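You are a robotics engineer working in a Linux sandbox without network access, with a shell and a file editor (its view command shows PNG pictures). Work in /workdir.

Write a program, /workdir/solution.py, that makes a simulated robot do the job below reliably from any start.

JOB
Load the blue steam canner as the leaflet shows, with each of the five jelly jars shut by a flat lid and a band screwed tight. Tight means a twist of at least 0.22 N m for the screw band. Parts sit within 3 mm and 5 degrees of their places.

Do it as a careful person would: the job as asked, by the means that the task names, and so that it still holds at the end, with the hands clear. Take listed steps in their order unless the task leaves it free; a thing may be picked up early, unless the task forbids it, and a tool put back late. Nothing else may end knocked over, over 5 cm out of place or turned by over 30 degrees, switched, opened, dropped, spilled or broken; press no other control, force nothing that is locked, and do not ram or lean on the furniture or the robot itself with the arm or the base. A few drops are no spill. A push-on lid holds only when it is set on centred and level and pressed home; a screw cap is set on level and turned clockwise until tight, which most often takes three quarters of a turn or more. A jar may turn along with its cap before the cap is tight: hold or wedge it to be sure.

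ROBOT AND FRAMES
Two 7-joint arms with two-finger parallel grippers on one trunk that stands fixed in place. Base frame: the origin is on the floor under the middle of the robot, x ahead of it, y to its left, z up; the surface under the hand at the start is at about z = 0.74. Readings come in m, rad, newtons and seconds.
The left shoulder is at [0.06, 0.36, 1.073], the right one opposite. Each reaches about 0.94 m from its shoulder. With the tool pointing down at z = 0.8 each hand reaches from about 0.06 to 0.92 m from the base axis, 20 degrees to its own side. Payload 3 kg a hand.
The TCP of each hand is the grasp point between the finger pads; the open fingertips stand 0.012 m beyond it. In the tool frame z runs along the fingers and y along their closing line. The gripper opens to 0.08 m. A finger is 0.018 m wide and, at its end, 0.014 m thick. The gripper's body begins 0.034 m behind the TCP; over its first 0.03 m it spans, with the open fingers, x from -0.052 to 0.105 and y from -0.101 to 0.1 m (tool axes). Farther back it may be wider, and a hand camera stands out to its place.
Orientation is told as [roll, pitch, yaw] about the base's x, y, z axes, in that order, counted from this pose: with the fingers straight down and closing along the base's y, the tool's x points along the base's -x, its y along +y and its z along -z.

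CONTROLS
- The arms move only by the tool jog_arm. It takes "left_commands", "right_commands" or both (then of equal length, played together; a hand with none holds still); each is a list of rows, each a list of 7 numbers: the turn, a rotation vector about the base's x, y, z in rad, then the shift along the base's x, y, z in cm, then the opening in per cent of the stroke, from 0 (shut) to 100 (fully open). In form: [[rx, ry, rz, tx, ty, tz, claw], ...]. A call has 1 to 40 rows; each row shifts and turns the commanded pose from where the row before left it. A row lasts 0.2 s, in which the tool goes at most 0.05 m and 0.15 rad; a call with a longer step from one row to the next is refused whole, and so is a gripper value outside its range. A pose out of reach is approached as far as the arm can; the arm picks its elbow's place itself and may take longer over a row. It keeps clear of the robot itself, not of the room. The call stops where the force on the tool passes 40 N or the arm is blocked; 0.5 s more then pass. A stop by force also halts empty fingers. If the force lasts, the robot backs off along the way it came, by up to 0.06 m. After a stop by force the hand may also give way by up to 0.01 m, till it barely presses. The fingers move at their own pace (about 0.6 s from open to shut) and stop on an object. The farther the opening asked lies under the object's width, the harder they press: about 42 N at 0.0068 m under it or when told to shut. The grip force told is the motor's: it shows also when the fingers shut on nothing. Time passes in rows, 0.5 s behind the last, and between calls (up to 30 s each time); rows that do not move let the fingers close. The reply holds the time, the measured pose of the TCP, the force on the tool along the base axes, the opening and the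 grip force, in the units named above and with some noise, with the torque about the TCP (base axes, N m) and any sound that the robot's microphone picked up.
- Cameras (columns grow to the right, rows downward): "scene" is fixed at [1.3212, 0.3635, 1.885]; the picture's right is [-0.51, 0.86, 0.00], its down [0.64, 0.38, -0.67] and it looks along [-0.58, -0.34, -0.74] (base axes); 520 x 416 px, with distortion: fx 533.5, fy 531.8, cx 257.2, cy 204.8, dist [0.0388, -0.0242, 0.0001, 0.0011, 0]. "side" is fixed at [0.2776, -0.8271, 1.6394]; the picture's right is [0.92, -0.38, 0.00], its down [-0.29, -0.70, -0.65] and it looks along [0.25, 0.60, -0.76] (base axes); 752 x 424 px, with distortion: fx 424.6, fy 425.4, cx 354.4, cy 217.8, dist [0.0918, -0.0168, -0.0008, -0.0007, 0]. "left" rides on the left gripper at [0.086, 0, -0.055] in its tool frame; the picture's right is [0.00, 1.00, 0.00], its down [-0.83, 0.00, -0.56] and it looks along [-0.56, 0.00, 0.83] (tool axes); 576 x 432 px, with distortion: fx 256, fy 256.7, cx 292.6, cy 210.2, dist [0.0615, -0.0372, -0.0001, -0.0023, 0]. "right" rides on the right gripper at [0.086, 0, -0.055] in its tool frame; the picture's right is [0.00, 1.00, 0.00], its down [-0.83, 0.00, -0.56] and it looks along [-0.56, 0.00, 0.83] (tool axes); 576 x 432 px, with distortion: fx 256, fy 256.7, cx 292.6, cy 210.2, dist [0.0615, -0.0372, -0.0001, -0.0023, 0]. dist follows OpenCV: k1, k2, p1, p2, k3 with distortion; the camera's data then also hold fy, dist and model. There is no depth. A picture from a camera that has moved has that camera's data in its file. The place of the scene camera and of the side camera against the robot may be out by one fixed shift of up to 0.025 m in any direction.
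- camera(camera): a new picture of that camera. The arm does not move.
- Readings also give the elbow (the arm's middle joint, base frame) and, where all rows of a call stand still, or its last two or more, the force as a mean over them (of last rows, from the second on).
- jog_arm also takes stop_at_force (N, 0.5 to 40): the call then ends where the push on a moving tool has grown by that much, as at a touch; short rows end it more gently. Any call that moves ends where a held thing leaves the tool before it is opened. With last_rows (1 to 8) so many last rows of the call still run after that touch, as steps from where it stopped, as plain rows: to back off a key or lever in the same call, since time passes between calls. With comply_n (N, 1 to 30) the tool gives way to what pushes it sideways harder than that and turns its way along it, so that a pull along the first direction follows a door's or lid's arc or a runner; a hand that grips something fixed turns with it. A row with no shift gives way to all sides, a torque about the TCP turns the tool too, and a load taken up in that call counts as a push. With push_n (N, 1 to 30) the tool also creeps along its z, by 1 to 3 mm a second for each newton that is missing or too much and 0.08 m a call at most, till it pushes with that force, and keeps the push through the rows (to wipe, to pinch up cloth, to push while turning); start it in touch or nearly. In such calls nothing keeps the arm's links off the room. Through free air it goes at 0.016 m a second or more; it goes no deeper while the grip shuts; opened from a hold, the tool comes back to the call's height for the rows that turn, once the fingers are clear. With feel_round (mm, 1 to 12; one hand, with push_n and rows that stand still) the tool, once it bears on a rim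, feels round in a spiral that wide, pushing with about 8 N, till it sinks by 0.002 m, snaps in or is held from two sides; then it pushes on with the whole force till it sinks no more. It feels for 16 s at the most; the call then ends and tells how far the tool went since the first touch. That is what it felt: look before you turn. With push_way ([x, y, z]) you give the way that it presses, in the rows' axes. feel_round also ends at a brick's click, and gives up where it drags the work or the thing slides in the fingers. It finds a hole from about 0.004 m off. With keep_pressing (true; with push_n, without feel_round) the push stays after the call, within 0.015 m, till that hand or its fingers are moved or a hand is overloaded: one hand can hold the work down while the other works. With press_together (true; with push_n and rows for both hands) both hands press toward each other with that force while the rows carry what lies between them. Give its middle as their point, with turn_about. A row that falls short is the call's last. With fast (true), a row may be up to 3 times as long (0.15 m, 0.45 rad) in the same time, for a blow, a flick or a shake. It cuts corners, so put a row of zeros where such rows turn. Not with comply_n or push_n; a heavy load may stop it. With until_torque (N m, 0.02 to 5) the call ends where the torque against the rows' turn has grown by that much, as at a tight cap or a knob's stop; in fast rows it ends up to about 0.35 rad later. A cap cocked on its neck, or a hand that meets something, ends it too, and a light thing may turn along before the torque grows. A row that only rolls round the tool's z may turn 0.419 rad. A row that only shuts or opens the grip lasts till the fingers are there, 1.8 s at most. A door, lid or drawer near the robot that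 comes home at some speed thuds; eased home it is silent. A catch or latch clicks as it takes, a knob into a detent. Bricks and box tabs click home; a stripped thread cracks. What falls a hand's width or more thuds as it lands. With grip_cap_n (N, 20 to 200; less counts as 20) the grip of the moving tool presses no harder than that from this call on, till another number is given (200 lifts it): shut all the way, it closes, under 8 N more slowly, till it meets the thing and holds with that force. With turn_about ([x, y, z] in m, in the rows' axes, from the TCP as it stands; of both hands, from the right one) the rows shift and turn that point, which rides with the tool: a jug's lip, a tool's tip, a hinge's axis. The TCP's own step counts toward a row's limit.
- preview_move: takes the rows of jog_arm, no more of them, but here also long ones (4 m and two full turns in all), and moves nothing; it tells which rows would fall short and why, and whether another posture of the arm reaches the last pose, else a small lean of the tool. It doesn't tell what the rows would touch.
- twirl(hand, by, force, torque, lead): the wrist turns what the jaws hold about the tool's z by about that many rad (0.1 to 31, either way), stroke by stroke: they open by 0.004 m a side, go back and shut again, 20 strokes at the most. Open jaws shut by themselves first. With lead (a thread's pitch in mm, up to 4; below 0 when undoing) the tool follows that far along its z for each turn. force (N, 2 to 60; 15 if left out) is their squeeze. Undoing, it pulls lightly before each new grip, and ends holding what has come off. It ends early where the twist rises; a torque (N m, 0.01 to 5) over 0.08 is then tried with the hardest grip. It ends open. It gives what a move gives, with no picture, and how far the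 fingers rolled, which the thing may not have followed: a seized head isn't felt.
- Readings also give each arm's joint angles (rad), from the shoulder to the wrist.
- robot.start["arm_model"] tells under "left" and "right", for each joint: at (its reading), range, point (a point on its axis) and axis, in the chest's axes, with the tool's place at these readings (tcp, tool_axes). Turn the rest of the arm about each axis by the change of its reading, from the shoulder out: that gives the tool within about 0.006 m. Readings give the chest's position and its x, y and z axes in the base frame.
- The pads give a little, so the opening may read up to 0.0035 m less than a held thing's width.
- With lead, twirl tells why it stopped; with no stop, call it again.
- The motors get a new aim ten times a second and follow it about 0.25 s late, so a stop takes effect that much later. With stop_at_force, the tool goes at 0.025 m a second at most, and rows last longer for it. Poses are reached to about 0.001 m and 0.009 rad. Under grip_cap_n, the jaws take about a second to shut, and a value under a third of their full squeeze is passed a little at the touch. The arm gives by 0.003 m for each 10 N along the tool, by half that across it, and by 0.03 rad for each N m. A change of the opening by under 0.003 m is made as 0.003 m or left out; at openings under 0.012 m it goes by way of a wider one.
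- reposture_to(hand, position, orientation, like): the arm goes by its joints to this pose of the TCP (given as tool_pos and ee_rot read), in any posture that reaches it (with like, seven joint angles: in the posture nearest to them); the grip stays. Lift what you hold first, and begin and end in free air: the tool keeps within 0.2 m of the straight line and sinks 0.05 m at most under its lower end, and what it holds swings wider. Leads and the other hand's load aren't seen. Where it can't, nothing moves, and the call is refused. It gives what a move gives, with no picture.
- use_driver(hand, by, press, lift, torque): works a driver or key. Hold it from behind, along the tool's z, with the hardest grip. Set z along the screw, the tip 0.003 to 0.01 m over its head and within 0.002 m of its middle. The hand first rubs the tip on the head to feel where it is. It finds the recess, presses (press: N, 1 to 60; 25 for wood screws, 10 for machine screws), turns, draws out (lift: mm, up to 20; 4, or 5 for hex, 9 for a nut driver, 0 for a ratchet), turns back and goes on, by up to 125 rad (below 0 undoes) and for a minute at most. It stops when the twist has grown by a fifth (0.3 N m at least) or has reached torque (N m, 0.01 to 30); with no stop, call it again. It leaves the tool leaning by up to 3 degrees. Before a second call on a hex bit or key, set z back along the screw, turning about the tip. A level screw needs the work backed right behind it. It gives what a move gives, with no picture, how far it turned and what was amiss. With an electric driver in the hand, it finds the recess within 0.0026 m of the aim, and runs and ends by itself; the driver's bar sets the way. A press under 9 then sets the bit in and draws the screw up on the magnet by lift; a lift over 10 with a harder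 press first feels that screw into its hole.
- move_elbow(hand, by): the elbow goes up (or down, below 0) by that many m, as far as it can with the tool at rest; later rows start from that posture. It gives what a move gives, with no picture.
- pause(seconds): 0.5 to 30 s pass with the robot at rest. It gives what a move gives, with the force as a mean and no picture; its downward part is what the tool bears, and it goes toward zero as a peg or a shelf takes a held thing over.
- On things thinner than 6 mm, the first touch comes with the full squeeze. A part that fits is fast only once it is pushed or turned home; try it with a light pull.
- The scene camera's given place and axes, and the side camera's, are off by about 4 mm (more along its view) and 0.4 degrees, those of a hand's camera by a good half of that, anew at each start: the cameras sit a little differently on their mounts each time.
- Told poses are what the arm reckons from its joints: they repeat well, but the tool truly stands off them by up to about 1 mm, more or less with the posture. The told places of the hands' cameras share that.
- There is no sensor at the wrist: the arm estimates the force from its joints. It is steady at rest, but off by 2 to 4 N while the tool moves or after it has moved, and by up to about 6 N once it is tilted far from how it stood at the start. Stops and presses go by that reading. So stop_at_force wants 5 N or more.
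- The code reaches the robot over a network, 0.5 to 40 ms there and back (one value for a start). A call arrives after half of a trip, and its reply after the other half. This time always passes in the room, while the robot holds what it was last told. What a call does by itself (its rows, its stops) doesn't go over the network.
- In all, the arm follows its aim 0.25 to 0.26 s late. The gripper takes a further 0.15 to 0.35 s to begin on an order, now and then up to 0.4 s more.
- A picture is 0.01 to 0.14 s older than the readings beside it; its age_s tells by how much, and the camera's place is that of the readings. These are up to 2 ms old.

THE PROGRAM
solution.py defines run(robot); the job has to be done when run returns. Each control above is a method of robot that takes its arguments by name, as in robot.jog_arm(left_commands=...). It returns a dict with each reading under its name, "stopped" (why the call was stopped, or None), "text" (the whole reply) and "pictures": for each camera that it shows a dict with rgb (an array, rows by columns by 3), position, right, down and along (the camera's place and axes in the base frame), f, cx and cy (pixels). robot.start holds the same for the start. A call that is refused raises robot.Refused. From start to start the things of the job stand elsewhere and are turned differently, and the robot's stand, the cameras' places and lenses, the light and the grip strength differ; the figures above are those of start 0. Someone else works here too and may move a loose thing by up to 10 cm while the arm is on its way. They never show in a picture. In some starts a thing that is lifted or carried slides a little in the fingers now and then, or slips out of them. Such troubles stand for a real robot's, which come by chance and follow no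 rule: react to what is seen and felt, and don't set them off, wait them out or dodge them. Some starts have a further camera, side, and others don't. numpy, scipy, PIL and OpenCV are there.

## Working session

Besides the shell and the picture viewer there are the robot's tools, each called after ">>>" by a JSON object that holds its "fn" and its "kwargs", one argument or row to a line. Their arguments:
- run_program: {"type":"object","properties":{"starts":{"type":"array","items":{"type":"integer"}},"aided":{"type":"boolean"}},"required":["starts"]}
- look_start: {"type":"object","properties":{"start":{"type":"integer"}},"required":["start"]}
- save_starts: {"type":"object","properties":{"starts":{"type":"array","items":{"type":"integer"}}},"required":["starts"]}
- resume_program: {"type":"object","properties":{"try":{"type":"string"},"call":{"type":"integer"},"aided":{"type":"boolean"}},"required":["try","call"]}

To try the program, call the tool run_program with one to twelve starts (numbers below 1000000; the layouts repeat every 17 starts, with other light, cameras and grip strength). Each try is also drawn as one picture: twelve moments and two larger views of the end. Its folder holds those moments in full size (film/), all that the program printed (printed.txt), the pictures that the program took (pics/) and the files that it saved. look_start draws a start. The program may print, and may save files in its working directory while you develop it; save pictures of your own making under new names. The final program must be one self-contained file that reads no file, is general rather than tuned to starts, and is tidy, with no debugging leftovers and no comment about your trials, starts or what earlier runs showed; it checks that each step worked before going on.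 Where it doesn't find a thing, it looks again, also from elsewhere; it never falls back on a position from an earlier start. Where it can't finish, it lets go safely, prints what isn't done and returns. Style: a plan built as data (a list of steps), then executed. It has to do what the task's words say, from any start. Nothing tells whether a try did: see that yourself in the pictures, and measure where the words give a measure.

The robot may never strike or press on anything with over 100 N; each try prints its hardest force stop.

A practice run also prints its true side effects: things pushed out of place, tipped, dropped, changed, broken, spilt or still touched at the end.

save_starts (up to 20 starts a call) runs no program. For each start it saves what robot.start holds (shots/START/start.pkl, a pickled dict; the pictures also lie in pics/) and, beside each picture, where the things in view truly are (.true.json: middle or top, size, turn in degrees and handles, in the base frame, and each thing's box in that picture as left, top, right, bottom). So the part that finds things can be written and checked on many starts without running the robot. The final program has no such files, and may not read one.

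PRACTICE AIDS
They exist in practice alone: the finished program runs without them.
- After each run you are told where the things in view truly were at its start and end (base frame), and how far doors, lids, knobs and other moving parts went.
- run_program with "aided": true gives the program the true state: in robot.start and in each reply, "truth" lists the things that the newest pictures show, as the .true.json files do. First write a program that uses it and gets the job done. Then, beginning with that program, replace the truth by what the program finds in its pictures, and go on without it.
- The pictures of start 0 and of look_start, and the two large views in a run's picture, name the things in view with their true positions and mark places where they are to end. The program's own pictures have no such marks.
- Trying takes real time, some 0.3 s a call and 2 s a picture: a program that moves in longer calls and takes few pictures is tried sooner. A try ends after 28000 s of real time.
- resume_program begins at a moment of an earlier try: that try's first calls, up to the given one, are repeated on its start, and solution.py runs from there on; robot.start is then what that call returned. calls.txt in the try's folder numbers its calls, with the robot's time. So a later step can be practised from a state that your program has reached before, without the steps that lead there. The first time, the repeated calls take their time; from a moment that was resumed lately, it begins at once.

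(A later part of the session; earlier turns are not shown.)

```bash
cd /workdir; sed -n 431,840p dev/job.py
```

```text
        giver.hold = None
        height, tipped = (PARTS[kind].grip, 0.0) if kind in PARTS else (STEM_TIP - 0.005, 0.6)
        self.set_aside(taker, kind, height, lean + tipped)
        giver.move(giver.pos - 0.05 * giver.axes[:, 2], step=0.01)
        return taker, (middle - taker.pos) @ taker.axes, axis @ taker.axes

    def put_right(self, arm, kind, near):
        """Whether there is a part near this point; if so, take it so that it is put back upright on a free spot."""
        found = self.inspect(arm, kind, near)
        if not found or any(apart(found[0], foot) < 0.018 for foot in self.seated()):
            return False
        (middle, axis), part, half = found, PARTS[kind], BODIES[kind].half
        self.table[kind] = [foot for foot in self.table[kind] if apart(foot, middle) > 0.03]
        depth, flat, in_rack = part.grip - half, abs(axis[2]) > 0.6, apart(middle, self.pan) < 0.1
        point = middle + depth * axis * (np.sign(axis[2]) if flat else -1.0 * ("jar" in kind and not in_rack))
        point[2] = max(point[2], OVER_PAN * in_rack, TABLE + part.grip * flat)
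        axes = self.grip_across(arm, point, axis, 0.059, lambda own: 300 * own[0] ** 2 if flat else 1 + own[0])
        self.take(arm, kind, point, axes, part.width)
        self.misses[kind] = [foot for foot in self.misses[kind] if apart(foot, near) > 0.03]
        middle, axis = (middle - arm.hold.origin) @ axes, axis @ axes
        if not in_rack and (axis[2] > 0.6 or "jar" in kind and axis[0] < -0.6):
            self.hand_over(arm, kind, middle, axis, 0.0, depth, part.width)
        elif flat:
            self.set_aside(arm, kind, part.grip, 0.0)
        else:
            lean = 0.45 * np.sign(-axis[0]) if kind == "band" else np.clip(np.arctan(-axis[2] / axis[0]), -0.35, 0.6)
            self.set_aside(arm, kind, part.width / 2, lean)
        return True

    # The rack

    def load_rack(self):
        """Set the rack in the middle of the pan."""
        arm, part = self.right, PARTS["rack"]
        if self.rack is None:
            arm = self.arm_for(self.loose("rack")[0], arm)
            self.move_pan(self.sight_round(arm, "pan", self.pan))
            seat = at(self.pan, part.seat)
            self.lower(arm, seat, self.fetch(arm, "rack", seat), 0.06, 0.034)
            self.release(arm, part.opening, 0.07)
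            self.rack = seat
        self.rack = self.sight(arm, "rack", self.rack)

    def centre_rack(self):
        """Shift the rack back to the pan's middle where the work has moved either of them."""
        arm = self.arm_for(self.rack, self.right)
        seen = self.sight_round(arm, "pan", self.pan)
        self.move_pan(seen if apart(seen, self.pan) > 0.004 else (seen + self.pan) / 2)
        for _ in range(3):
            foot = self.sight_round(arm, "knob", self.rack, 0.007)
            self.rack, self.jars = foot, self.jars + foot - self.rack
            if apart(self.rack, self.pan) < 0.0013:
                return
            self.turn_rack(0.0)

    def serve(self, arm, state, reach):
        """The next pocket in this state; the rack is turned first if none of them is within the reach."""
        due = np.array([one == state for one in self.pockets])

        def distances(angle):
            return np.where(due, apart(pocket_floors(self.rack, self.rack_yaw + angle), arm.shoulder), np.inf)

        def merit(angle):
            excess = distances(angle) - (reach - 0.004)
            return (excess < 0).sum() - 0.1 * abs(angle) - 20 * max(0.0, excess.min())

        if distances(0).min() > reach:
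            self.turn_rack(max(np.radians(np.arange(-180, 180, 4)), key=merit))
        return int(np.argmax(np.where(distances(0) <= max(reach, distances(0).min()), distances(0), 0)))

    def turn_rack(self, angle):
        """Turn the rack in the pan by its knob, taking its weight off the pan meanwhile."""
        arm, part = self.arm_for(self.rack, self.right), PARTS["rack"]
        count = int(abs(angle) / 1.05) + 1
        for stroke in [angle / count] * count:
            point, yaws, options = self.rack + (part.grip + 0.002) * UP, np.radians(np.arange(-180, 180, 6)), []
            for lean in np.linspace(-0.24, 0.24, 9):
                free = arm.stretch(point, attitude(yaws + stroke, lean)) < 0.704
                free &= abs(wrap(yaws - arm.easy_yaw(point)) + stroke) < 2.55
                costs = np.where(free, self.awkwardness(arm, point, yaws, lean, 0.030), np.inf)
                options.append((costs.min(), yaws[costs.argmin()], lean))
            cost, yaw, lean = min(options)
            require(np.isfinite(cost), "the hand has no room at the rack's knob")
            foot = self.approach(arm, "knob", self.rack, attitude(yaw, lean), 0.030)
            self.grasp(arm, "knob", at(foot, point[2]), part.width)
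            start, way = arm.pos, at(self.pan - arm.pos, 0).clip(-0.004, 0.004)
            poses = [(start + share * way + 0.0045 * UP, attitude(yaw + share * stroke, lean))
                     for share in np.linspace(0, 1, 16)]
            arm.follow(poses + [(start + way, poses[-1][1])], step=0.0015)
            self.rack, self.jars = at(start + way, part.seat), self.jars + at(start + way - self.rack, 0)
            self.note_turn(stroke)
            self.release(arm, 0.030, 0.08)
            self.follow_rack(arm.look(), np.linspace(-stroke, 0.1 * stroke, 45))

    def note_turn(self, angle):
        self.rack_yaw += angle
        self.jars = self.rack + (self.jars - self.rack) @ turn(angle * UP).T

    def follow_rack(self, view, angles):
        """Note by which of these angles the rack is turned from where it should be, going by the jars in it."""
        play, turns = level_grid(np.zeros(3), 0.004, 0.001).reshape(-1, 1, 3), turn(np.outer(angles, UP))
        fits = []
        for foot, state in zip(self.jars, self.pockets):
            if state != "empty":
                kind, z = TOPS[state]
                feet = (at(self.rack, z) + turns @ at(foot - self.rack, 0) + play).reshape(-1, 3)
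                fits.append((circle_fit(view, kind, feet) * coloured(view, kind, feet)).reshape(-1, len(angles)))
        fits = ndimage.gaussian_filter1d(np.max(fits, 1).mean(0), 1.0)
        require(fits.max() > 0.18, "the jars in the rack aren't clear")
        self.note_turn(angles[fits.argmax()])

    # Jars, lids and bands

    def sight_pocket(self, view, pocket):
        """The middle of a pocket's floor, going by the steam holes in view, or None."""
        yaw, dots, holes = match_holes(view, self.rack, self.rack_yaw + RACK_PLAY)
        own = holes // 7 == pocket
        if own.sum() < 3 and len(holes) < 10:
            return None
        errors = dots - rack_holes(self.rack, yaw)[holes]
        self.rack_yaw = yaw if len(holes) >= 10 else self.rack_yaw
        return pocket_floors(self.rack, yaw)[pocket] + np.median(errors[own] if own.sum() >= 3 else errors, 0)

    def got_there(self, arm, kind, seat, within):
        """Whether a try that went wrong has left the part on its seat all the same, in two views out of three."""
        if not self.attempt:
            return False
        self.park(self.other(arm))
        half = max(0.006, within)
        feet = [locate(self.look_at(arm, seat, roll, self.cruise), kind, seat, half) for roll in (1.3, 0.0, -1.3)]
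        return sum(foot is not None and apart(foot, seat) < within for foot in feet) > 1

    def clear_pocket(self, arm, kind, pocket, seat):
        """Check that a pocket's floor shows; if not, take out the jar that has fallen there."""

        def floor(view):
            holes = match_holes(view, self.rack, self.rack_yaw + RACK_PLAY)[2]
            return seat if sum(holes // 7 == pocket) >= 5 else None

        if self.seek(arm, seat, floor) is None:
            require(not self.put_right(arm, kind, seat), f"the {kind} leaned in the rack and is taken out")

    def seat_jar(self, arm, kind, pocket, seat):
        """Bring a jar from the table into a pocket."""
        if not self.got_there(arm, kind, seat, 0.0035):
            if self.attempt:
                self.clear_pocket(arm, kind, pocket, seat)
            axes = self.fetch(arm, kind, seat)
            seat = self.lower(arm, seat, axes, 0.1, 0.012, lambda view: self.sight_pocket(view, pocket))
            self.release(arm, PARTS[kind].opening)
        foot = self.sight(arm, kind, seat)
        require(apart(foot, seat) < 0.004, f"the {kind} isn't in its pocket")
        self.jars[pocket] = foot

    def load_jar(self):
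        """Stand a jar in the next empty pocket."""
        pocket = self.serve(self.left, "empty", 0.835)
        self.seat_jar(self.left, "jar", pocket, pocket_floors(self.rack, self.rack_yaw)[pocket])
        self.pockets[pocket] = "jar"

    def sight_top(self, view, kind, pocket, z):
        """The point at the level z over the jar or lid in a pocket, or None."""
        foot = locate(view, kind, at(self.jars[pocket], PARTS[kind].seat), 0.01)
        if foot is None:
            return None
        self.jars[pocket] = at(foot, PARTS["jar"].seat)
        return at(foot, z)

    def load_lid(self):
        """Bring a lid over a jar until the fingertips all but touch the rim, and let it sink on."""
        arm, part = self.right, PARTS["lid"]
        pocket = self.serve(arm, "jar", 0.785)
        rim = at(self.jars[pocket], JAR_RIM + 0.0002)
        if not self.got_there(arm, "lid", at(rim, part.seat), 0.028):
            axes = self.fetch(arm, "lid", rim)
            rim = self.lower(arm, rim, axes, 0.04, 0.0, lambda view: self.sight_top(view, "jar", pocket, rim[2]))
            self.release(arm, part.opening, 0.04)
        self.centre_lid(arm, at(rim, part.seat))
        self.pockets[pocket] = "lid"

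    def centre_lid(self, arm, seat):
        """Check that a lid lies squarely on its jar; if not, push it there."""
        for _ in range(5):
            foot = self.sight(arm, "lid", seat, 0.026)
            if apart(foot, seat) < 0.0019:
                return
            (self.sweep_lid if apart(foot, seat) > 0.0045 else self.square_lid)(arm, foot, seat)
        require(apart(self.sight(arm, "lid", seat), seat) < 0.0045, "the lid lies askew")

    def sweep_lid(self, arm, foot, seat):
        """Straddle a lid that lies far out on its jar, feel for the rim and slide the lid in just above it."""
        point, yaws = at(foot, JAR_RIM + FINGERTIP), bearing(foot, seat) + np.radians([-90, 90])
        axes = attitude(yaws[self.awkwardness(arm, point + 0.003 * UP, yaws, 0.0, 0.062).argmin()])
        arm.opening = 0.062
        self.travel(arm, point + 0.015 * UP, axes)
        arm.align(point + 0.006 * UP, axes)
        arm.creep(point - 0.0015 * UP, step=0.0004, force=5)
        level = max(arm.pos[2], point[2] - 0.0005) + 0.0005
        arm.move(at(foot, level), axes)
        arm.grip(0.05)
        arm.move(at(seat + 0.0035 * unit(seat - foot), level), axes, step=0.002)
        self.release(arm, 0.056, 0.045)

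    def square_lid(self, arm, foot, seat):
        """Centre a lid that is a little out by closing the fingers round the jar's neck."""
        point = seat + 0.008 * UP
        yaws = (bearing(foot, seat) + np.radians([[-90], [90]]) + np.linspace(-0.3, 0.3, 5)).ravel()
        axes = attitude(yaws[self.awkwardness(arm, point, yaws, 0.0, 0.06).argmin()])
        arm.opening = 0.06
        self.travel(arm, point + 0.02 * UP, axes)
        self.grasp(arm, "lid", point, 0.046)
        self.release(arm, 0.056, 0.045)

    def wound_back(self, arm, seat):
        """The hand's attitude at a band with the wrist wound far back and the fingers clear of the next jars."""
        yaws = arm.easy_yaw(seat) + np.arange(1.7, 2.45, 0.1)
        return attitude(yaws[self.awkwardness(arm, seat + PARTS["band"].grip * UP, yaws, 0.0, 0.058).argmin()])

    def load_band(self):
        """Set a band on a jar, unless one is in the making; the hand stays on it for screwing."""
        if {"band", "screwed", "lifted"} & set(self.pockets):
            return
        arm, part = self.right, PARTS["band"]
        pocket = self.serve(arm, "lid", 0.785)
        seat = at(self.jars[pocket], part.seat)
        if not self.got_there(arm, "band", seat, 0.007):
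            self.fetch(arm, "band", seat)
            axes = self.wound_back(arm, seat)
            self.lower(arm, seat, axes, 0.05, 0.007, lambda view: self.sight_top(view, "lid", pocket, part.seat))
        self.pockets[pocket] = "band"

    def screw_down(self):
        """Turn the loose band down its jar's thread, as far as it goes while the jar is free to turn along."""
        self.load_band()
        if "band" not in self.pockets:
            return
        arm, part, pocket = self.right, PARTS["band"], self.pockets.index("band")
        seat = at(self.jars[pocket], part.seat)
        axes, drop = (arm.axes, arm.hold.drop) if arm.hold else (self.wound_back(arm, seat), part.grip)
        if not arm.hold:
            self.park(self.left)
            self.pockets[pocket] = "lid"  # until the band is found on it
            self.grasp(arm, "band", self.approach(arm, "band", seat, axes, 0.058) + drop * UP, part.width)
            self.pockets[pocket] = "band"
        arm.hold, rows = None, int((wrap(yaw_of(axes) - arm.easy_yaw(seat)) + 2.3) / 0.14)
        for stroke in range(4):
            if stroke > 1 and arm.pos[2] < seat[2] + drop - 0.004:
                break
            if stroke:
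                point = arm.pos
                arm.grip(0.058)
                arm.follow([(point + 0.016 * UP, arm.axes), (point + 0.016 * UP, axes)], step=0.008)
                self.grasp(arm, "band", point, part.width)
            arm.jog([arm.row(-0.14 * UP)] * rows, push_n=9, until_torque=0.4)
        self.pockets[pocket] = "screwed"
        self.release(arm, 0.058, 0.03)

    def tighten(self):
        """Lift a jar by its band, hold it with the other hand, twist the band tight and set the jar back."""
        self.screw_down()
        if "lifted" in self.pockets:
            pocket = self.pockets.index("lifted")
            self.seat_jar(self.right, "shut jar", pocket, self.jars[pocket].copy())
            self.pockets[pocket] = "screwed"
        arm, helper, part, pocket = self.right, self.left, PARTS["band"], self.pockets.index("screwed")
        station, back = np.array([self.pan[0] - 0.17, 0.0, 0.93]), np.array([0.0, 1.0, 0.0])
        level, across = attitude(-np.pi / 2, 1.56), attitude(np.pi / 2)
        seat = at(self.jars[pocket], PARTS["jar"].seat)
        self.park(helper)
        _, axes, _ = self.choose(arm, [seat + 0.063 * UP], seat + 0.063 * UP, 0.058, 0.0)
        self.jars[pocket] = self.approach(arm, "shut jar", seat, axes, 0.060)
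        self.grasp(arm, "band", self.jars[pocket] + 0.063 * UP, part.width)
        arm.hold, self.pockets[pocket] = Hold("shut jar", arm.pos[2] - seat[2], arm.pos, axes), "lifted"
        arm.move(arm.pos + 0.02 * UP, axes, step=0.008)
        self.travel(arm, station + 0.037 * UP, across)
        require(arm.holds(part.width), "the jar slipped out")
        helper.opening = 0.075
        helper.reach_in(station + 0.07 * back, level)
        helper.align(station + 0.04 * back, level)
        self.pockets[pocket] = "band"  # should the band have come up alone
        self.grasp(helper, "jar", station, PARTS["jar"].width)
        self.pockets[pocket] = "lifted"
        tight = self.twist(arm, station + 0.037 * UP)
        helper.grip(0.075)
        self.park(helper)
        self.lower(arm, seat, axes, 0.1, 0.012, lambda view: self.sight_pocket(view, pocket))
        self.release(arm, 0.058)
        self.jars[pocket] = self.sight(arm, "shut jar", seat)
        require(tight, "the band doesn't get tight")
        self.pockets[pocket] = "tight"

    def twist_felt(self, count):
        """The twist that each hand reads, as a mean over some readings."""
        readings = [self.right.call("pause", seconds=0.5) for _ in range(count)]
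        return np.mean([(one["right_torque"][2], -one["left_torque"][2]) for one in readings], 0)

    def twist(self, arm, point):
        """Turn the band clockwise, stroke by stroke; tells whether it has resisted well over the twist asked for."""

        def grip_anew(yaw):
            """Returns what the hands read while there is no twist between them."""
            arm.grip(0.059)
            arm.jog(arm.rows([(point, attitude(yaw + 0.05)), (point, attitude(yaw))], 0.01) + [arm.row()] * 2)
            idle = self.twist_felt(5)
            arm.grip(0.0)
            return idle

        felt = []
        for step in range(150):
            if step % 25 == 0:
                idle = grip_anew(np.pi / 2 + 0.6)
            arm.jog([arm.row(-0.025 * UP, -0.000012 * UP)] * 2)
            felt.append(np.mean(self.twist_felt(3) - idle))
            tight = max(felt) > 0.5 or sum(twist > 0.32 for twist in felt) >= 3
            if tight:
                break
        grip_anew(np.pi / 2)
        return tight

    # The dome and the thermometer

    def load_dome(self):
        """Set the dome on the pan."""
        arm, part = self.left, PARTS["dome"]
        self.park(self.right)
        if self.dome is None:
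            self.move_pan(self.sight_round(arm, "pan", self.pan), 0.005)
            seat = at(self.pan, part.seat)
            self.lower(arm, seat, self.fetch(arm, "dome", seat), 0.07, 0.012)
            self.release(arm, part.opening)
            self.dome = seat
        self.dome = self.sight(arm, "dome", self.dome)

    def spot_meter(self):
        """The arm to take the thermometer with, its dial's middle and the way that the dial faces."""
        self.survey()
        for point in self.find_glints()[:6]:
            arm = self.arm_for(point, self.right)
            found = self.inspect(arm, "thermometer", point)
            if found:
                self.table["meter"] = []
                return arm, *found
            self.misses["meter"].append(point)
        raise Trouble("the thermometer isn't in view")

    def over_knob(self, arm, lean):
        """How awkward it is for the hand to reach the dome's knob with this lean, and the best yaw for it."""
        costs = self.awkwardness(arm, self.dome + (KNOB_TOP + 0.009) * UP, YAWS, lean, 0.052, spare=0.0)
        return costs.min(), YAWS[costs.argmin()]

    def take_by_stem(self, arm, dial, face):
        """Take the thermometer that lies on its face and pass it to the other hand."""
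        point = dial - 0.03 * face
        _, axes, _ = self.choose(arm, [point], point, 0.023, 0.63)
        self.take(arm, "thermometer", point, axes, 2 * STEM_RADIUS)
        lean = min(np.arange(0, -0.65, -0.05), key=lambda lean: self.over_knob(self.other(arm), lean)[0])
        return self.hand_over(arm, "thermometer", (dial - point) @ axes, face @ axes, lean, 0.003, 2 * DIAL_RADIUS)

    def take_by_rim(self, arm, dial, face):
        """Take the thermometer so that the hand fits over the knob; where it can't, move it to a free spot first."""
        axes = self.grip_across(arm, dial, face, 0.056, lambda own: min(99, self.over_knob(arm, upright_lean(own))[0]))
        point = dial - 0.003 * axes[:, 2]
        self.take(arm, "thermometer", point, axes, 2 * DIAL_RADIUS)
        if abs(face @ axes[:, 1]) > 0.06 or not np.isfinite(self.over_knob(arm, upright_lean(face @ axes))[0]):
            self.set_aside(arm, "thermometer", point[2] - TABLE, np.arcsin(-axes[2, 0]))
            raise Trouble("the thermometer lay too closely hemmed in and is moved")
        self.face_off(arm, (dial - point) @ axes, 1.3)
        return arm, (dial - point) @ axes, face @ axes

    def load_meter(self):
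        """Take the thermometer, measure how it sits in the hand and put its stem into the dome's knob."""
        if self.got_there(self.left, "dial", self.dome, 0.005):
            return
        arm, dial, face = self.spot_meter()
        arm, dial, face = (self.take_by_stem if face[2] < -0.5 else self.take_by_rim)(arm, dial, face)
        for again in range(4):
            if again:
                self.face_off(arm, dial, 1.3)
            dial, face = self.gauge(arm, "thermometer", dial, face)
            self.park(self.other(arm))
            if self.insert_meter(arm, dial, face):
                return
        raise Trouble("the stem doesn't go into the knob")

    def insert_meter(self, arm, dial, face):
        """Tells whether the stem went into the knob; if not, the hand still holds the thermometer."""
        lean = upright_lean(face)
        cost, yaw = self.over_knob(arm, lean)
        require(np.isfinite(cost), "the hand has no room at the dome's knob")
        axes = attitude(yaw, lean)
        axes = turn(np.cross(axes @ face, UP)) @ axes
        home = (KNOB_TOP + DIAL_HALF) * UP - axes @ dial
        viewing = attitude(yaw, max(lean, -0.2))
        self.park(arm)
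        self.travel(arm, arm.within_reach(self.dome + home + 0.1 * UP, viewing), viewing)
        self.dome = self.sight(arm, "dome", self.dome)
        point = self.dome + home
        self.travel(arm, arm.within_reach(point + 0.07 * UP, axes), axes)
        arm.align(point + (STEM_TIP + 0.003) * UP, axes)
        arm.creep(point - 0.002 * UP, step=0.003, force=6)
        if arm.pos[2] - point[2] > 0.01:
            arm.jog([arm.row()] * 3, push_n=8, feel_round=5, push_way=[0, 0, -1])
        require(arm.width > 0.03, "the thermometer slipped out")
        if arm.pos[2] - point[2] > 0.01:
            return False
        self.release(arm, 0.052)
        require(apart(self.sight(arm, "dial", self.dome), self.dome) < 0.006, "the thermometer isn't in the knob")
        return True
```

```bash
cd /workdir; cat dev/find.py
```

```text
def level_grid(centre, half, cell):
    """Points on a level rectangle round the centre; half is its half size, or those along x and y."""
    steps = [np.arange(-size, size + cell / 2, cell) for size in np.broadcast_to(half, 2)]
    return centre + np.stack(np.meshgrid(*steps, [0.0], indexing="ij"), -1)[:, :, 0]


def ring(radius, height, count=48):
    return radius * heading(np.arange(count) * 2 * np.pi / count) + height * UP


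def climb(score, start, steps, halvings=4):
    """The best place near the start, by a pattern search; score rates many places at once."""
    moves = np.array(list(itertools.product(*[(0, -step, step) if step else (0,) for step in steps])))
    for _ in range(12 * halvings):
        scores = score(start + moves)
        best = np.argmax(scores)
        start = start + moves[best]
        if best == 0:
            moves, halvings = moves / 2, halvings - 1
            if not halvings:
                break
    return scores[best], start


def edge_fit(view, curves):
    """How well the picture's edges follow each set of curves, as far as they are in view."""
    along, seen = view.follow(curves)
    return along.sum((-2, -1)) / np.maximum(seen.sum((-2, -1)), 0.75 * np.prod(seen.shape[-2:]))


def circle_fit(view, kind, feet):
    """How well things of a kind on these feet explain the picture's edges."""
    circles = np.array([ring(*circle) for circle in LOOKS[kind].circles])
    parts = np.array_split(feet, 1 + len(feet) // 2000)
    return np.concatenate([edge_fit(view, part[:, None, None] + circles) for part in parts])


def coloured(view, kind, feet):
    """Whether things on these feet would show enough of their colour."""
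    look = LOOKS[kind]
    probes = feet[..., None, :] + ring(*look.probe)
    return view.read(view.colours[look.colour], probes).sum(-1) >= look.share * view.read(view.free, probes).sum(-1)


def on_circle(view, image, grid, radius, height):
    """The image's mean on a level circle round each point of the grid."""
    steps = int(radius / (grid[1, 0, 0] - grid[0, 0, 0]))
    circle = cv2.circle(np.zeros((2 * steps + 1,) * 2, np.float32), (steps, steps), steps, 1)
    return cv2.filter2D(view.read(image, grid + height * UP), -1, circle / circle.sum())


def summits(grid, scores, least, spacing):
    """The local best points of the grid, best first."""
    size = int(2 * spacing / (grid[1, 0, 0] - grid[0, 0, 0]))
    tops = (scores == ndimage.maximum_filter(scores, size)) & (scores > least)
    found = []
    for index in np.argsort(-scores[tops]):
        if all(apart(grid[tops][index], other) > spacing for _, other in found):
            found.append((scores[tops][index], grid[tops][index]))
    return found


def search(views, kind, centre, half):
    """Things of a kind that stand on the centre's level, roughly, as (fit, foot) and best first."""
    look, grid, least = LOOKS[kind], level_grid(centre, half, 0.002), 0.25 if kind == "pan" else 0.5
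    seen = np.array([on_circle(view, view.free, grid, *look.probe) for view in views])
    colours = np.array([on_circle(view, view.colours[look.colour], grid, *look.probe) for view in views])
    likely = ndimage.maximum_filter(colours.sum(0) > least * np.maximum(seen.sum(0), 1.0), 3)
    fits = np.zeros(seen.shape)
    for view, fit, colour in zip(views, fits, colours):
        worth = likely & (ndimage.maximum_filter(colour, 3) > 0.8 * least)
        fit[worth] = circle_fit(view, kind, grid[worth])
    fits = ndimage.maximum_filter(fits, (1, 5, 5)) * 0.7 + ndimage.uniform_filter(fits, (1, 3, 3)) * 0.3
    return summits(grid, (fits * seen).sum(0) / (seen.sum(0) + 0.5), 0.1, 0.04)


def search_patches(views, colour, centre, half):
    """Small patches of a colour on the wood that show in two views or more, as (score, point) and best first."""
    grid, scores = level_grid(centre, half, 0.002), []
    for view in views:
        core, around, wood = (on_circle(view, view.colours[name], grid, radius, 0.016)
                              for name, radius in ((colour, 0.008), (colour, 0.034), ("wood", 0.04)))
        scores.append(cv2.GaussianBlur((core - around).clip(0) * np.sqrt(wood.clip(0)), (0, 0), 2))
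    return summits(grid, np.sqrt(np.sort(scores, 0)[-2:].prod(0)), 0.1, 0.04)


def find_leaflet(views, pan):
    """The middle of the leaflet's foot and its turn: along that line behind the pan the wood's warm colour ends."""
    grid, options = level_grid(pan + (0.21, 0, 0), (0.075, 0.38), 0.002), []
    seen = sum(view.read(view.free, grid) for view in views)
    warm = sum(view.read(view.warm * view.free, grid) for view in views) / (seen + 0.01)
    fall = (np.roll(warm, 2, 0) - np.roll(warm, -2, 0)).clip(-0.1, 0.2)
    fall[:2] = fall[-2:] = 0
    for yaw in np.radians(np.arange(-12, 13)):
        line, end = np.zeros((61, 221), np.float32), np.rint(LEAFLET_HALF / 0.002 * heading(-yaw)[:2]).astype(int)
        fits = cv2.filter2D(fall, -1, cv2.line(line, (110, 30) - end, (110, 30) + end, 1), borderType=0)
        options.append((fits.max(), grid.reshape(-1, 3)[fits.argmax()], yaw))
    return max(options, key=lambda one: one[0])[1:]


def body_fit(view, kind, middles, axes, colour=0.0):
    """How well things with these middles and axes explain the picture's edges and, by a weight, its colours."""
    body, middles, axes = BODIES[kind], middles[:, None], np.broadcast_to(axes, middles.shape)[:, None]
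    towards = unit(view.origin - middles)
    facing = (towards * axes).sum(-1)
    across = unit(np.cross(axes, towards))
    x, y, _ = ring(1, 0, 40).T
    circle = x[:, None] * np.cross(across, axes) + y[:, None] * across
    along = np.linspace(*body.wall[1:], 20)[:, None]
    wall = np.r_[along, along[::-1]] * axes + body.wall[0] * np.repeat([1, -1], 20)[:, None] * across
    curves = [radius * circle + level * axes for radius, level, _ in body.rims] + [wall]
    shown = [1.0 * ((facing * level > 0) | (x > 1 - 2 * share)) for _, level, share in body.rims]
    hidden = np.linalg.norm(np.cross(wall + DIAL_HALF * axes, towards), axis=-1) < DIAL_RADIUS * facing
    shown.append(min(1.0, np.ptp(along) / 0.035) * ~(hidden & (kind == "thermometer")))
    fits = (view.follow(middles[:, None] + np.stack(curves, 1))[0] * np.stack(shown, 1)).sum((1, 2)) / 120
    for radius, level, name in body.patches if colour else ():
        share = view.read(view.colours[name], middles + radius * circle + level * axes).mean(1)
        fits += colour * share * (facing[:, 0] * level >= 0)
    return fits


def refine_body(views, kind, middle, axis, resting=False):
    """The fit, middle and axis of the thing near this pose; resting keeps its lowest point on the table."""
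    body, first = BODIES[kind], unit(np.cross(axis, [0.6, 0.7, 0.4]))
    tips = np.array([first, np.cross(axis, first)]) / 0.03
    corners = np.array([rim[:2] for rim in body.rims] + [body.wall[:2]])

    def unpack(poses):
        axes = unit(axis + poses[:, 3:] @ tips)
        lowest = TABLE + (corners @ [apart(axes, UP), -axes[:, 2]]).max(0)
        return np.c_[poses[:, :2], lowest if resting else np.maximum(lowest, poses[:, 2])], axes

    fit, pose = climb(lambda poses: np.mean([body_fit(view, kind, *unpack(poses)) for view in views], 0),
                      np.r_[middle, 0, 0], [0.002, 0.002, 0 if resting else 0.002, 0.002, 0.002])
    return fit, *(part[0] for part in unpack(pose[None]))


def find_body(views, kind, near, rests):
    """The fit, middle and axis of a thing near a point, tried in each of these ways to rest."""

    def fit_of(middles, axis):
        return np.mean([body_fit(view, kind, middles, axis, colour=0.2) for view in views], 0)

    tries = []
    for tilt, height in rests:
        middles = level_grid(at(near, TABLE + height), 0.03, 0.002).reshape(-1, 3)
        for way in np.linspace(0, 2 * np.pi, int(1 + 22 * np.sin(tilt)), endpoint=False):
            axis = np.sin(tilt) * heading(way) + np.cos(tilt) * UP
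            fits = fit_of(middles, axis)
            tries.append((fits.max(), middles[fits.argmax()], axis))
    tries.sort(key=lambda one: -one[0])
    poses = [refine_body(views, kind, middle, sign * axis, resting=kind == "thermometer")
             for _, middle, axis in tries[:6] for sign in (1, -1)]
    return max(poses, key=lambda pose: fit_of(pose[1][None], pose[2]))


def find_held(views, kind, tcp, tool, middle, axis):
    """The fit, middle and axis of a thing that may have slid and tipped in a hand from this pose in the tool's axes."""
    slides = level_grid(np.zeros(3), 0.018, 0.0015).reshape(-1, 3) @ tool.T[[0, 2, 1]]
    middle, poses = tcp + tool @ middle, []
    for tipped in (tool @ turn([0, tip, 0]) @ axis for tip in (0, -0.15, 0.15)):
        fits = np.mean([body_fit(view, kind, middle + slides, tipped) for view in views], 0)
        poses += [refine_body(views, kind, middle + slide, tipped) for slide in (0.0, *slides[np.argsort(-fits)[:4]])]
    return max(poses, key=lambda one: one[0])


def upturned(view, kind, foot):
    """Whether a part on this foot's level looks the wrong way up; a jar's two ends look much alike."""
    if kind not in ("jar", "lid", "band"):
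        return False
    middles = level_grid(foot + BODIES[kind].half * UP, 0.002, 0.0005).reshape(-1, 3)
    flipped, upright = (body_fit(view, kind, middles, axis, 0.3).max() for axis in (-UP, UP))
    return flipped > upright + 0.1 * (kind == "jar")


def locate(view, kind, near, half):
    """The foot of the thing that stands within half of a point and on its level, or None."""
    feet = level_grid(near, half, 0.001).reshape(-1, 3)
    best = feet[np.argsort(-circle_fit(view, kind, feet))[:3]]
    fit, foot = max((climb(lambda some: circle_fit(view, kind, some), foot, [0.0005, 0.0005, 0]) for foot in best),
                    key=lambda one: one[0])
    return foot if fit > LOOKS[kind].fit and coloured(view, kind, foot) and not upturned(view, kind, foot) else None


def slide_of(view, kind, foot):
    """How far a held thing hangs below this foot; zero unless the picture clearly tells otherwise."""
    slides = np.arange(-0.003, 0.014, 0.0002)
    fits = circle_fit(view, kind, foot - np.outer(slides, UP))
    return slides[fits.argmax()] if fits.max() > fits[abs(slides) < 0.0015].max() + 0.04 else 0.0


def dark_dots(view, centre, half):
    """The middles of the small spots on the centre's level that are darker than all round them."""
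    cell = 0.0006
    points = level_grid(centre, half, cell)
    light = cv2.GaussianBlur(view.read(view.light, points), (0, 0), 1.5)
    around = np.rint(ring(8, 0, 12)[:, :2]).astype(int)
    contrast = np.min([np.roll(light, step, (0, 1)) for step in around], 0) - light
    depth = cv2.GaussianBlur(light, (0, 0), 5) - cv2.GaussianBlur(light, (0, 0), 1.5)
    peaks = (depth == ndimage.maximum_filter(depth, 9)) & (contrast > 0.15)
    i, j = np.nonzero(peaks & ndimage.binary_erosion(view.read(view.free, points) > 0.99, iterations=8))
    dots = points[i, j]
    for axis, (a, b) in enumerate([(depth[i - 1, j], depth[i + 1, j]), (depth[i, j - 1], depth[i, j + 1])]):
        dots[:, axis] += cell * (b - a) / (4 * depth[i, j] - 2 * a - 2 * b + 1e-9)
    return dots


def pocket_floors(foot, yaw):
    return foot + POCKET_RADIUS * heading(yaw + np.radians(np.arange(0, 360, 72))) + PLATE * UP


def rack_holes(foot, yaw):
    """The rack's steam holes: seven in each of the five pockets."""
    rosette = np.r_[[[0, 0, 0]], HOLE_RADIUS * heading(yaw + np.radians(np.arange(18, 378, 60)))]
    return (pocket_floors(foot, yaw)[:, None] + rosette).reshape(-1, 3)


def match_holes(view, foot, yaws, scales=(1.0,)):
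    """Steam holes in view of a rack near this foot: its best yaw, the holes' places and their numbers."""
    dots = dark_dots(view, foot + PLATE * UP, 0.1)
    best = (0.0, yaws[0], dots[:0], np.zeros(0, int))
    for yaw, scale in itertools.product(yaws, scales):
        gaps = dots[:, None] - foot - (rack_holes(foot, yaw) - foot) * (scale, scale, 1)
        for shift in gaps[np.linalg.norm(gaps, axis=2) < 0.009][::2]:
            misses = apart(gaps, shift)
            score, near = np.exp(-(misses.min(1) / 0.0015) ** 2).sum(), misses.min(1) < 0.0025
            if score > best[0]:
                best = (score, yaw, dots[near], misses.argmin(1)[near])
    return best[1:]


def calibrate(views, foot):
    """From several views of the rack: the camera's place on its mount and the rack's foot and yaw, or None."""

    def best_match(view):
        feet = [one for one in (foot, locate(view, "rack", foot, 0.02)) if one is not None]
        yaws, scales = np.radians(np.arange(0, 360, 2)), np.linspace(0.955, 1.045, 5)
        return max((match_holes(view, one, yaws, scales) for one in feet), key=lambda one: len(one[2]))

    matches = [best_match(view) for view in views]
    seen = [(view, view.pixels(dots), holes) for view, (_, dots, holes) in zip(views, matches) if len(holes) >= 9]
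    if len(seen) < 2:
        return None

    def misses(guess):
        places = rack_holes(at(guess[6:], foot[2]), guess[8])
        for view in views:
            view.remount(guess[:6])
        errors = [(view.pixels(places[holes]) - uv).ravel() for view, uv, holes in seen]
        return np.concatenate(errors + [guess[:3] / 0.006, guess[3:6] / 0.008])

    yaw = max(matches, key=lambda one: len(one[2]))[0]
    fit = least_squares(misses, np.r_[np.zeros(6), foot[:2], yaw], loss="soft_l1", f_scale=0.7, x_scale=0.001)
    return (fit.x[:6], at(fit.x[6:], foot[2]), fit.x[8]) if np.percentile(abs(fit.fun), 80) < 1.0 else None
```

```bash
cd /workdir; ls runs | tail -15; ls runs/074_start612 | head; sed -n 570,592p runs/074_start612/calls.txt | cut -c1-260; head -20 runs/074_start612/printed.txt; cat dev/pc.py dev/t58.py dev/xfresh.py dev/x17.py
```

```text
074_start614
074_start615
074_start616
074_start617
074_start618
074_start619
074_start620
074_start621
074_start622
074_start623
075_start623
076_start623
077_start623
078_start623
079_start623
calls.txt
film
film.png
pics
printed.txt
solution.py
570 967.0 s camera
571 968.2 s jog_arm
572 969.3 s jog_arm
573 970.5 s jog_arm
574 971.8 s jog_arm
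575 973.2 s jog_arm
576 974.5 s jog_arm
577 980.8 s jog_arm
578 980.9 s camera
579 982.0 s jog_arm
580 983.1 s jog_arm
581 984.3 s jog_arm
582 986.1 s jog_arm
583 987.3 s jog_arm
584 987.3 s camera
585 987.4 s camera
586 992.8 s jog_arm
587 992.8 s camera
588 997.0 s jog_arm
589 997.0 s camera
590 998.2 s jog_arm
591 999.3 s jog_arm
592 1003.0 s jog_arm
jar 1 into the rack: the jar isn't where it was
band 4 on its jar: the place for the band isn't where it was
band 4 on its jar: the hand met something on its way to the band
band 4 on its jar: the band isn't where it was
band 4 on its jar: the place for the band isn't where it was
band 4 on its jar: the hand met something on its way to the band
band 4 on its jar: the place for the band isn't where it was
band 4 on its jar: the hand met something on its way to the band
band 4 on its jar: the right hand has no room or reach there
band 4 on its jar: the right hand has no room or reach there
band 4 on its jar: the band isn't where it was
band 4 on its jar: the place for the band isn't where it was
band 4 on its jar: the right arm was stopped in row 21 (right hand): the force on the tool passed its limit at 40 N (the readings are from after the stop); the commanded pose is now the measured one
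band 4 on its jar: the right hand has no room or reach there
band 4 on its jar: the hand met something on its way to the band
band 4 on its jar: the right hand has no room or reach there
band 4 on its jar: the right hand has no room or reach there
Not done: band 4 on its jar, band 4 screwed down, band 4 tight, band 5 on its jar, band 5 screwed down, band 5 tight, rack in the pan's middle, dome on the pan, thermometer into the dome.
"""pc.py RUN COLS CALL...  : pictures of a clean run by call number (or a-b range)"""
import sys,cv2,numpy as np,glob,os
def table(run):
    calls=[l.split() for l in open(f'/workdir/runs/{run}/calls.txt') if l.split()[-1]=='camera']
    pics=sorted((f for f in glob.glob(f'/workdir/runs/{run}/pics/*.png') if '/000_' not in f),key=lambda f:int(os.path.basename(f).split('_')[0]))
    assert len(calls)==len(pics),(len(calls),len(pics))
    return {int(c[0]):(float(c[1]),f) for c,f in zip(calls,pics)}
if __name__=='__main__':
    run=sys.argv[1]; n=int(sys.argv[2]); T=table(run); ims=[]; want=[]
    for a in sys.argv[3:]:
        lo,hi=(a.split('-')*2)[:2]; want+=[c for c in T if int(lo)<=c<=int(hi)]
    for c in want:
        t,f=T[c]; im=cv2.imread(f); cv2.putText(im,f'#{c} {t:.0f}s '+os.path.basename(f)[:-4],(5,20),0,.6,(0,255,255),2); ims.append(im)
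    while len(ims)%n: ims.append(ims[0]*0)
    cv2.imwrite('/workdir/v/a.png',np.vstack([np.hstack(ims[i:i+n]) for i in range(0,len(ims),n)]))
from dv import *
import pc
run='074_start623'; T=pc.table(run)
def CV(run,call,opening=.08,T={}):
    if run not in T: T[run]=pc.table(run)
    return PV(run,os.path.basename(T[run][call][1]).split('_')[0],opening=opening)
if __name__=='__main__':
    cs=[c for c in T if 15<c<23 and 'right' in T[c][1]]; vs=[CV(run,c) for c in cs]; print(cs)
    cal=calibrate(vs,np.array([.715,-.284,.74])); print(cal); mount=cal[0]
    ims=[]
    for c,o in ((258,.044),(266,.058),(268,.058),(270,.058)):
        v=CV(run,c,o); v.remount(mount); near=np.array([.734,.029,.755])
        f=locate(v,'jar',near,.01); print(c,'tcp',v.tcp.round(4),'locate',f if f is None else (f.round(4),circle_fit(v,'jar',f[None]).round(2)),'at true',climb(lambda s:circle_fit(v,'jar',s),near,[.0005,.0005,0]))
        u,w=(v.pixels(near+.05*UP)*4).astype(int)
        for ff in ([],[ring(*cc)+(near if f is None else f) for cc in LOOKS['jar'].circles]):
            ims.append(cv2.copyMakeBorder(draw(v,ff,4),300,300,300,300,0)[w+300-280:w+300+280,u+300-280:u+300+280])
    save('a',grid(ims[:6],2))
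def fresh(robot, folder):
    model = pickle.load(open("/workdir/runs/%s/state_0000.pkl" % folder, "rb"))[3]
    class R:
        start = {**robot.start, "arm_model": model}
        def __getattr__(self, k): return getattr(robot, k)
    return Job(R())
def run(robot):
    name, job = restore(robot, '072_start609', 529); _S['n'] = 578
    job.pockets[job.pockets.index('screwed')] = 'lifted'; job.right.opening = 0.0
    plan = make_plan(job); i = [s.name for s in plan].index(name)
    ok = all(carry_out(job, s) for s in plan[i:i + 1]); job.let_go(); print("resumed:", ok)
```

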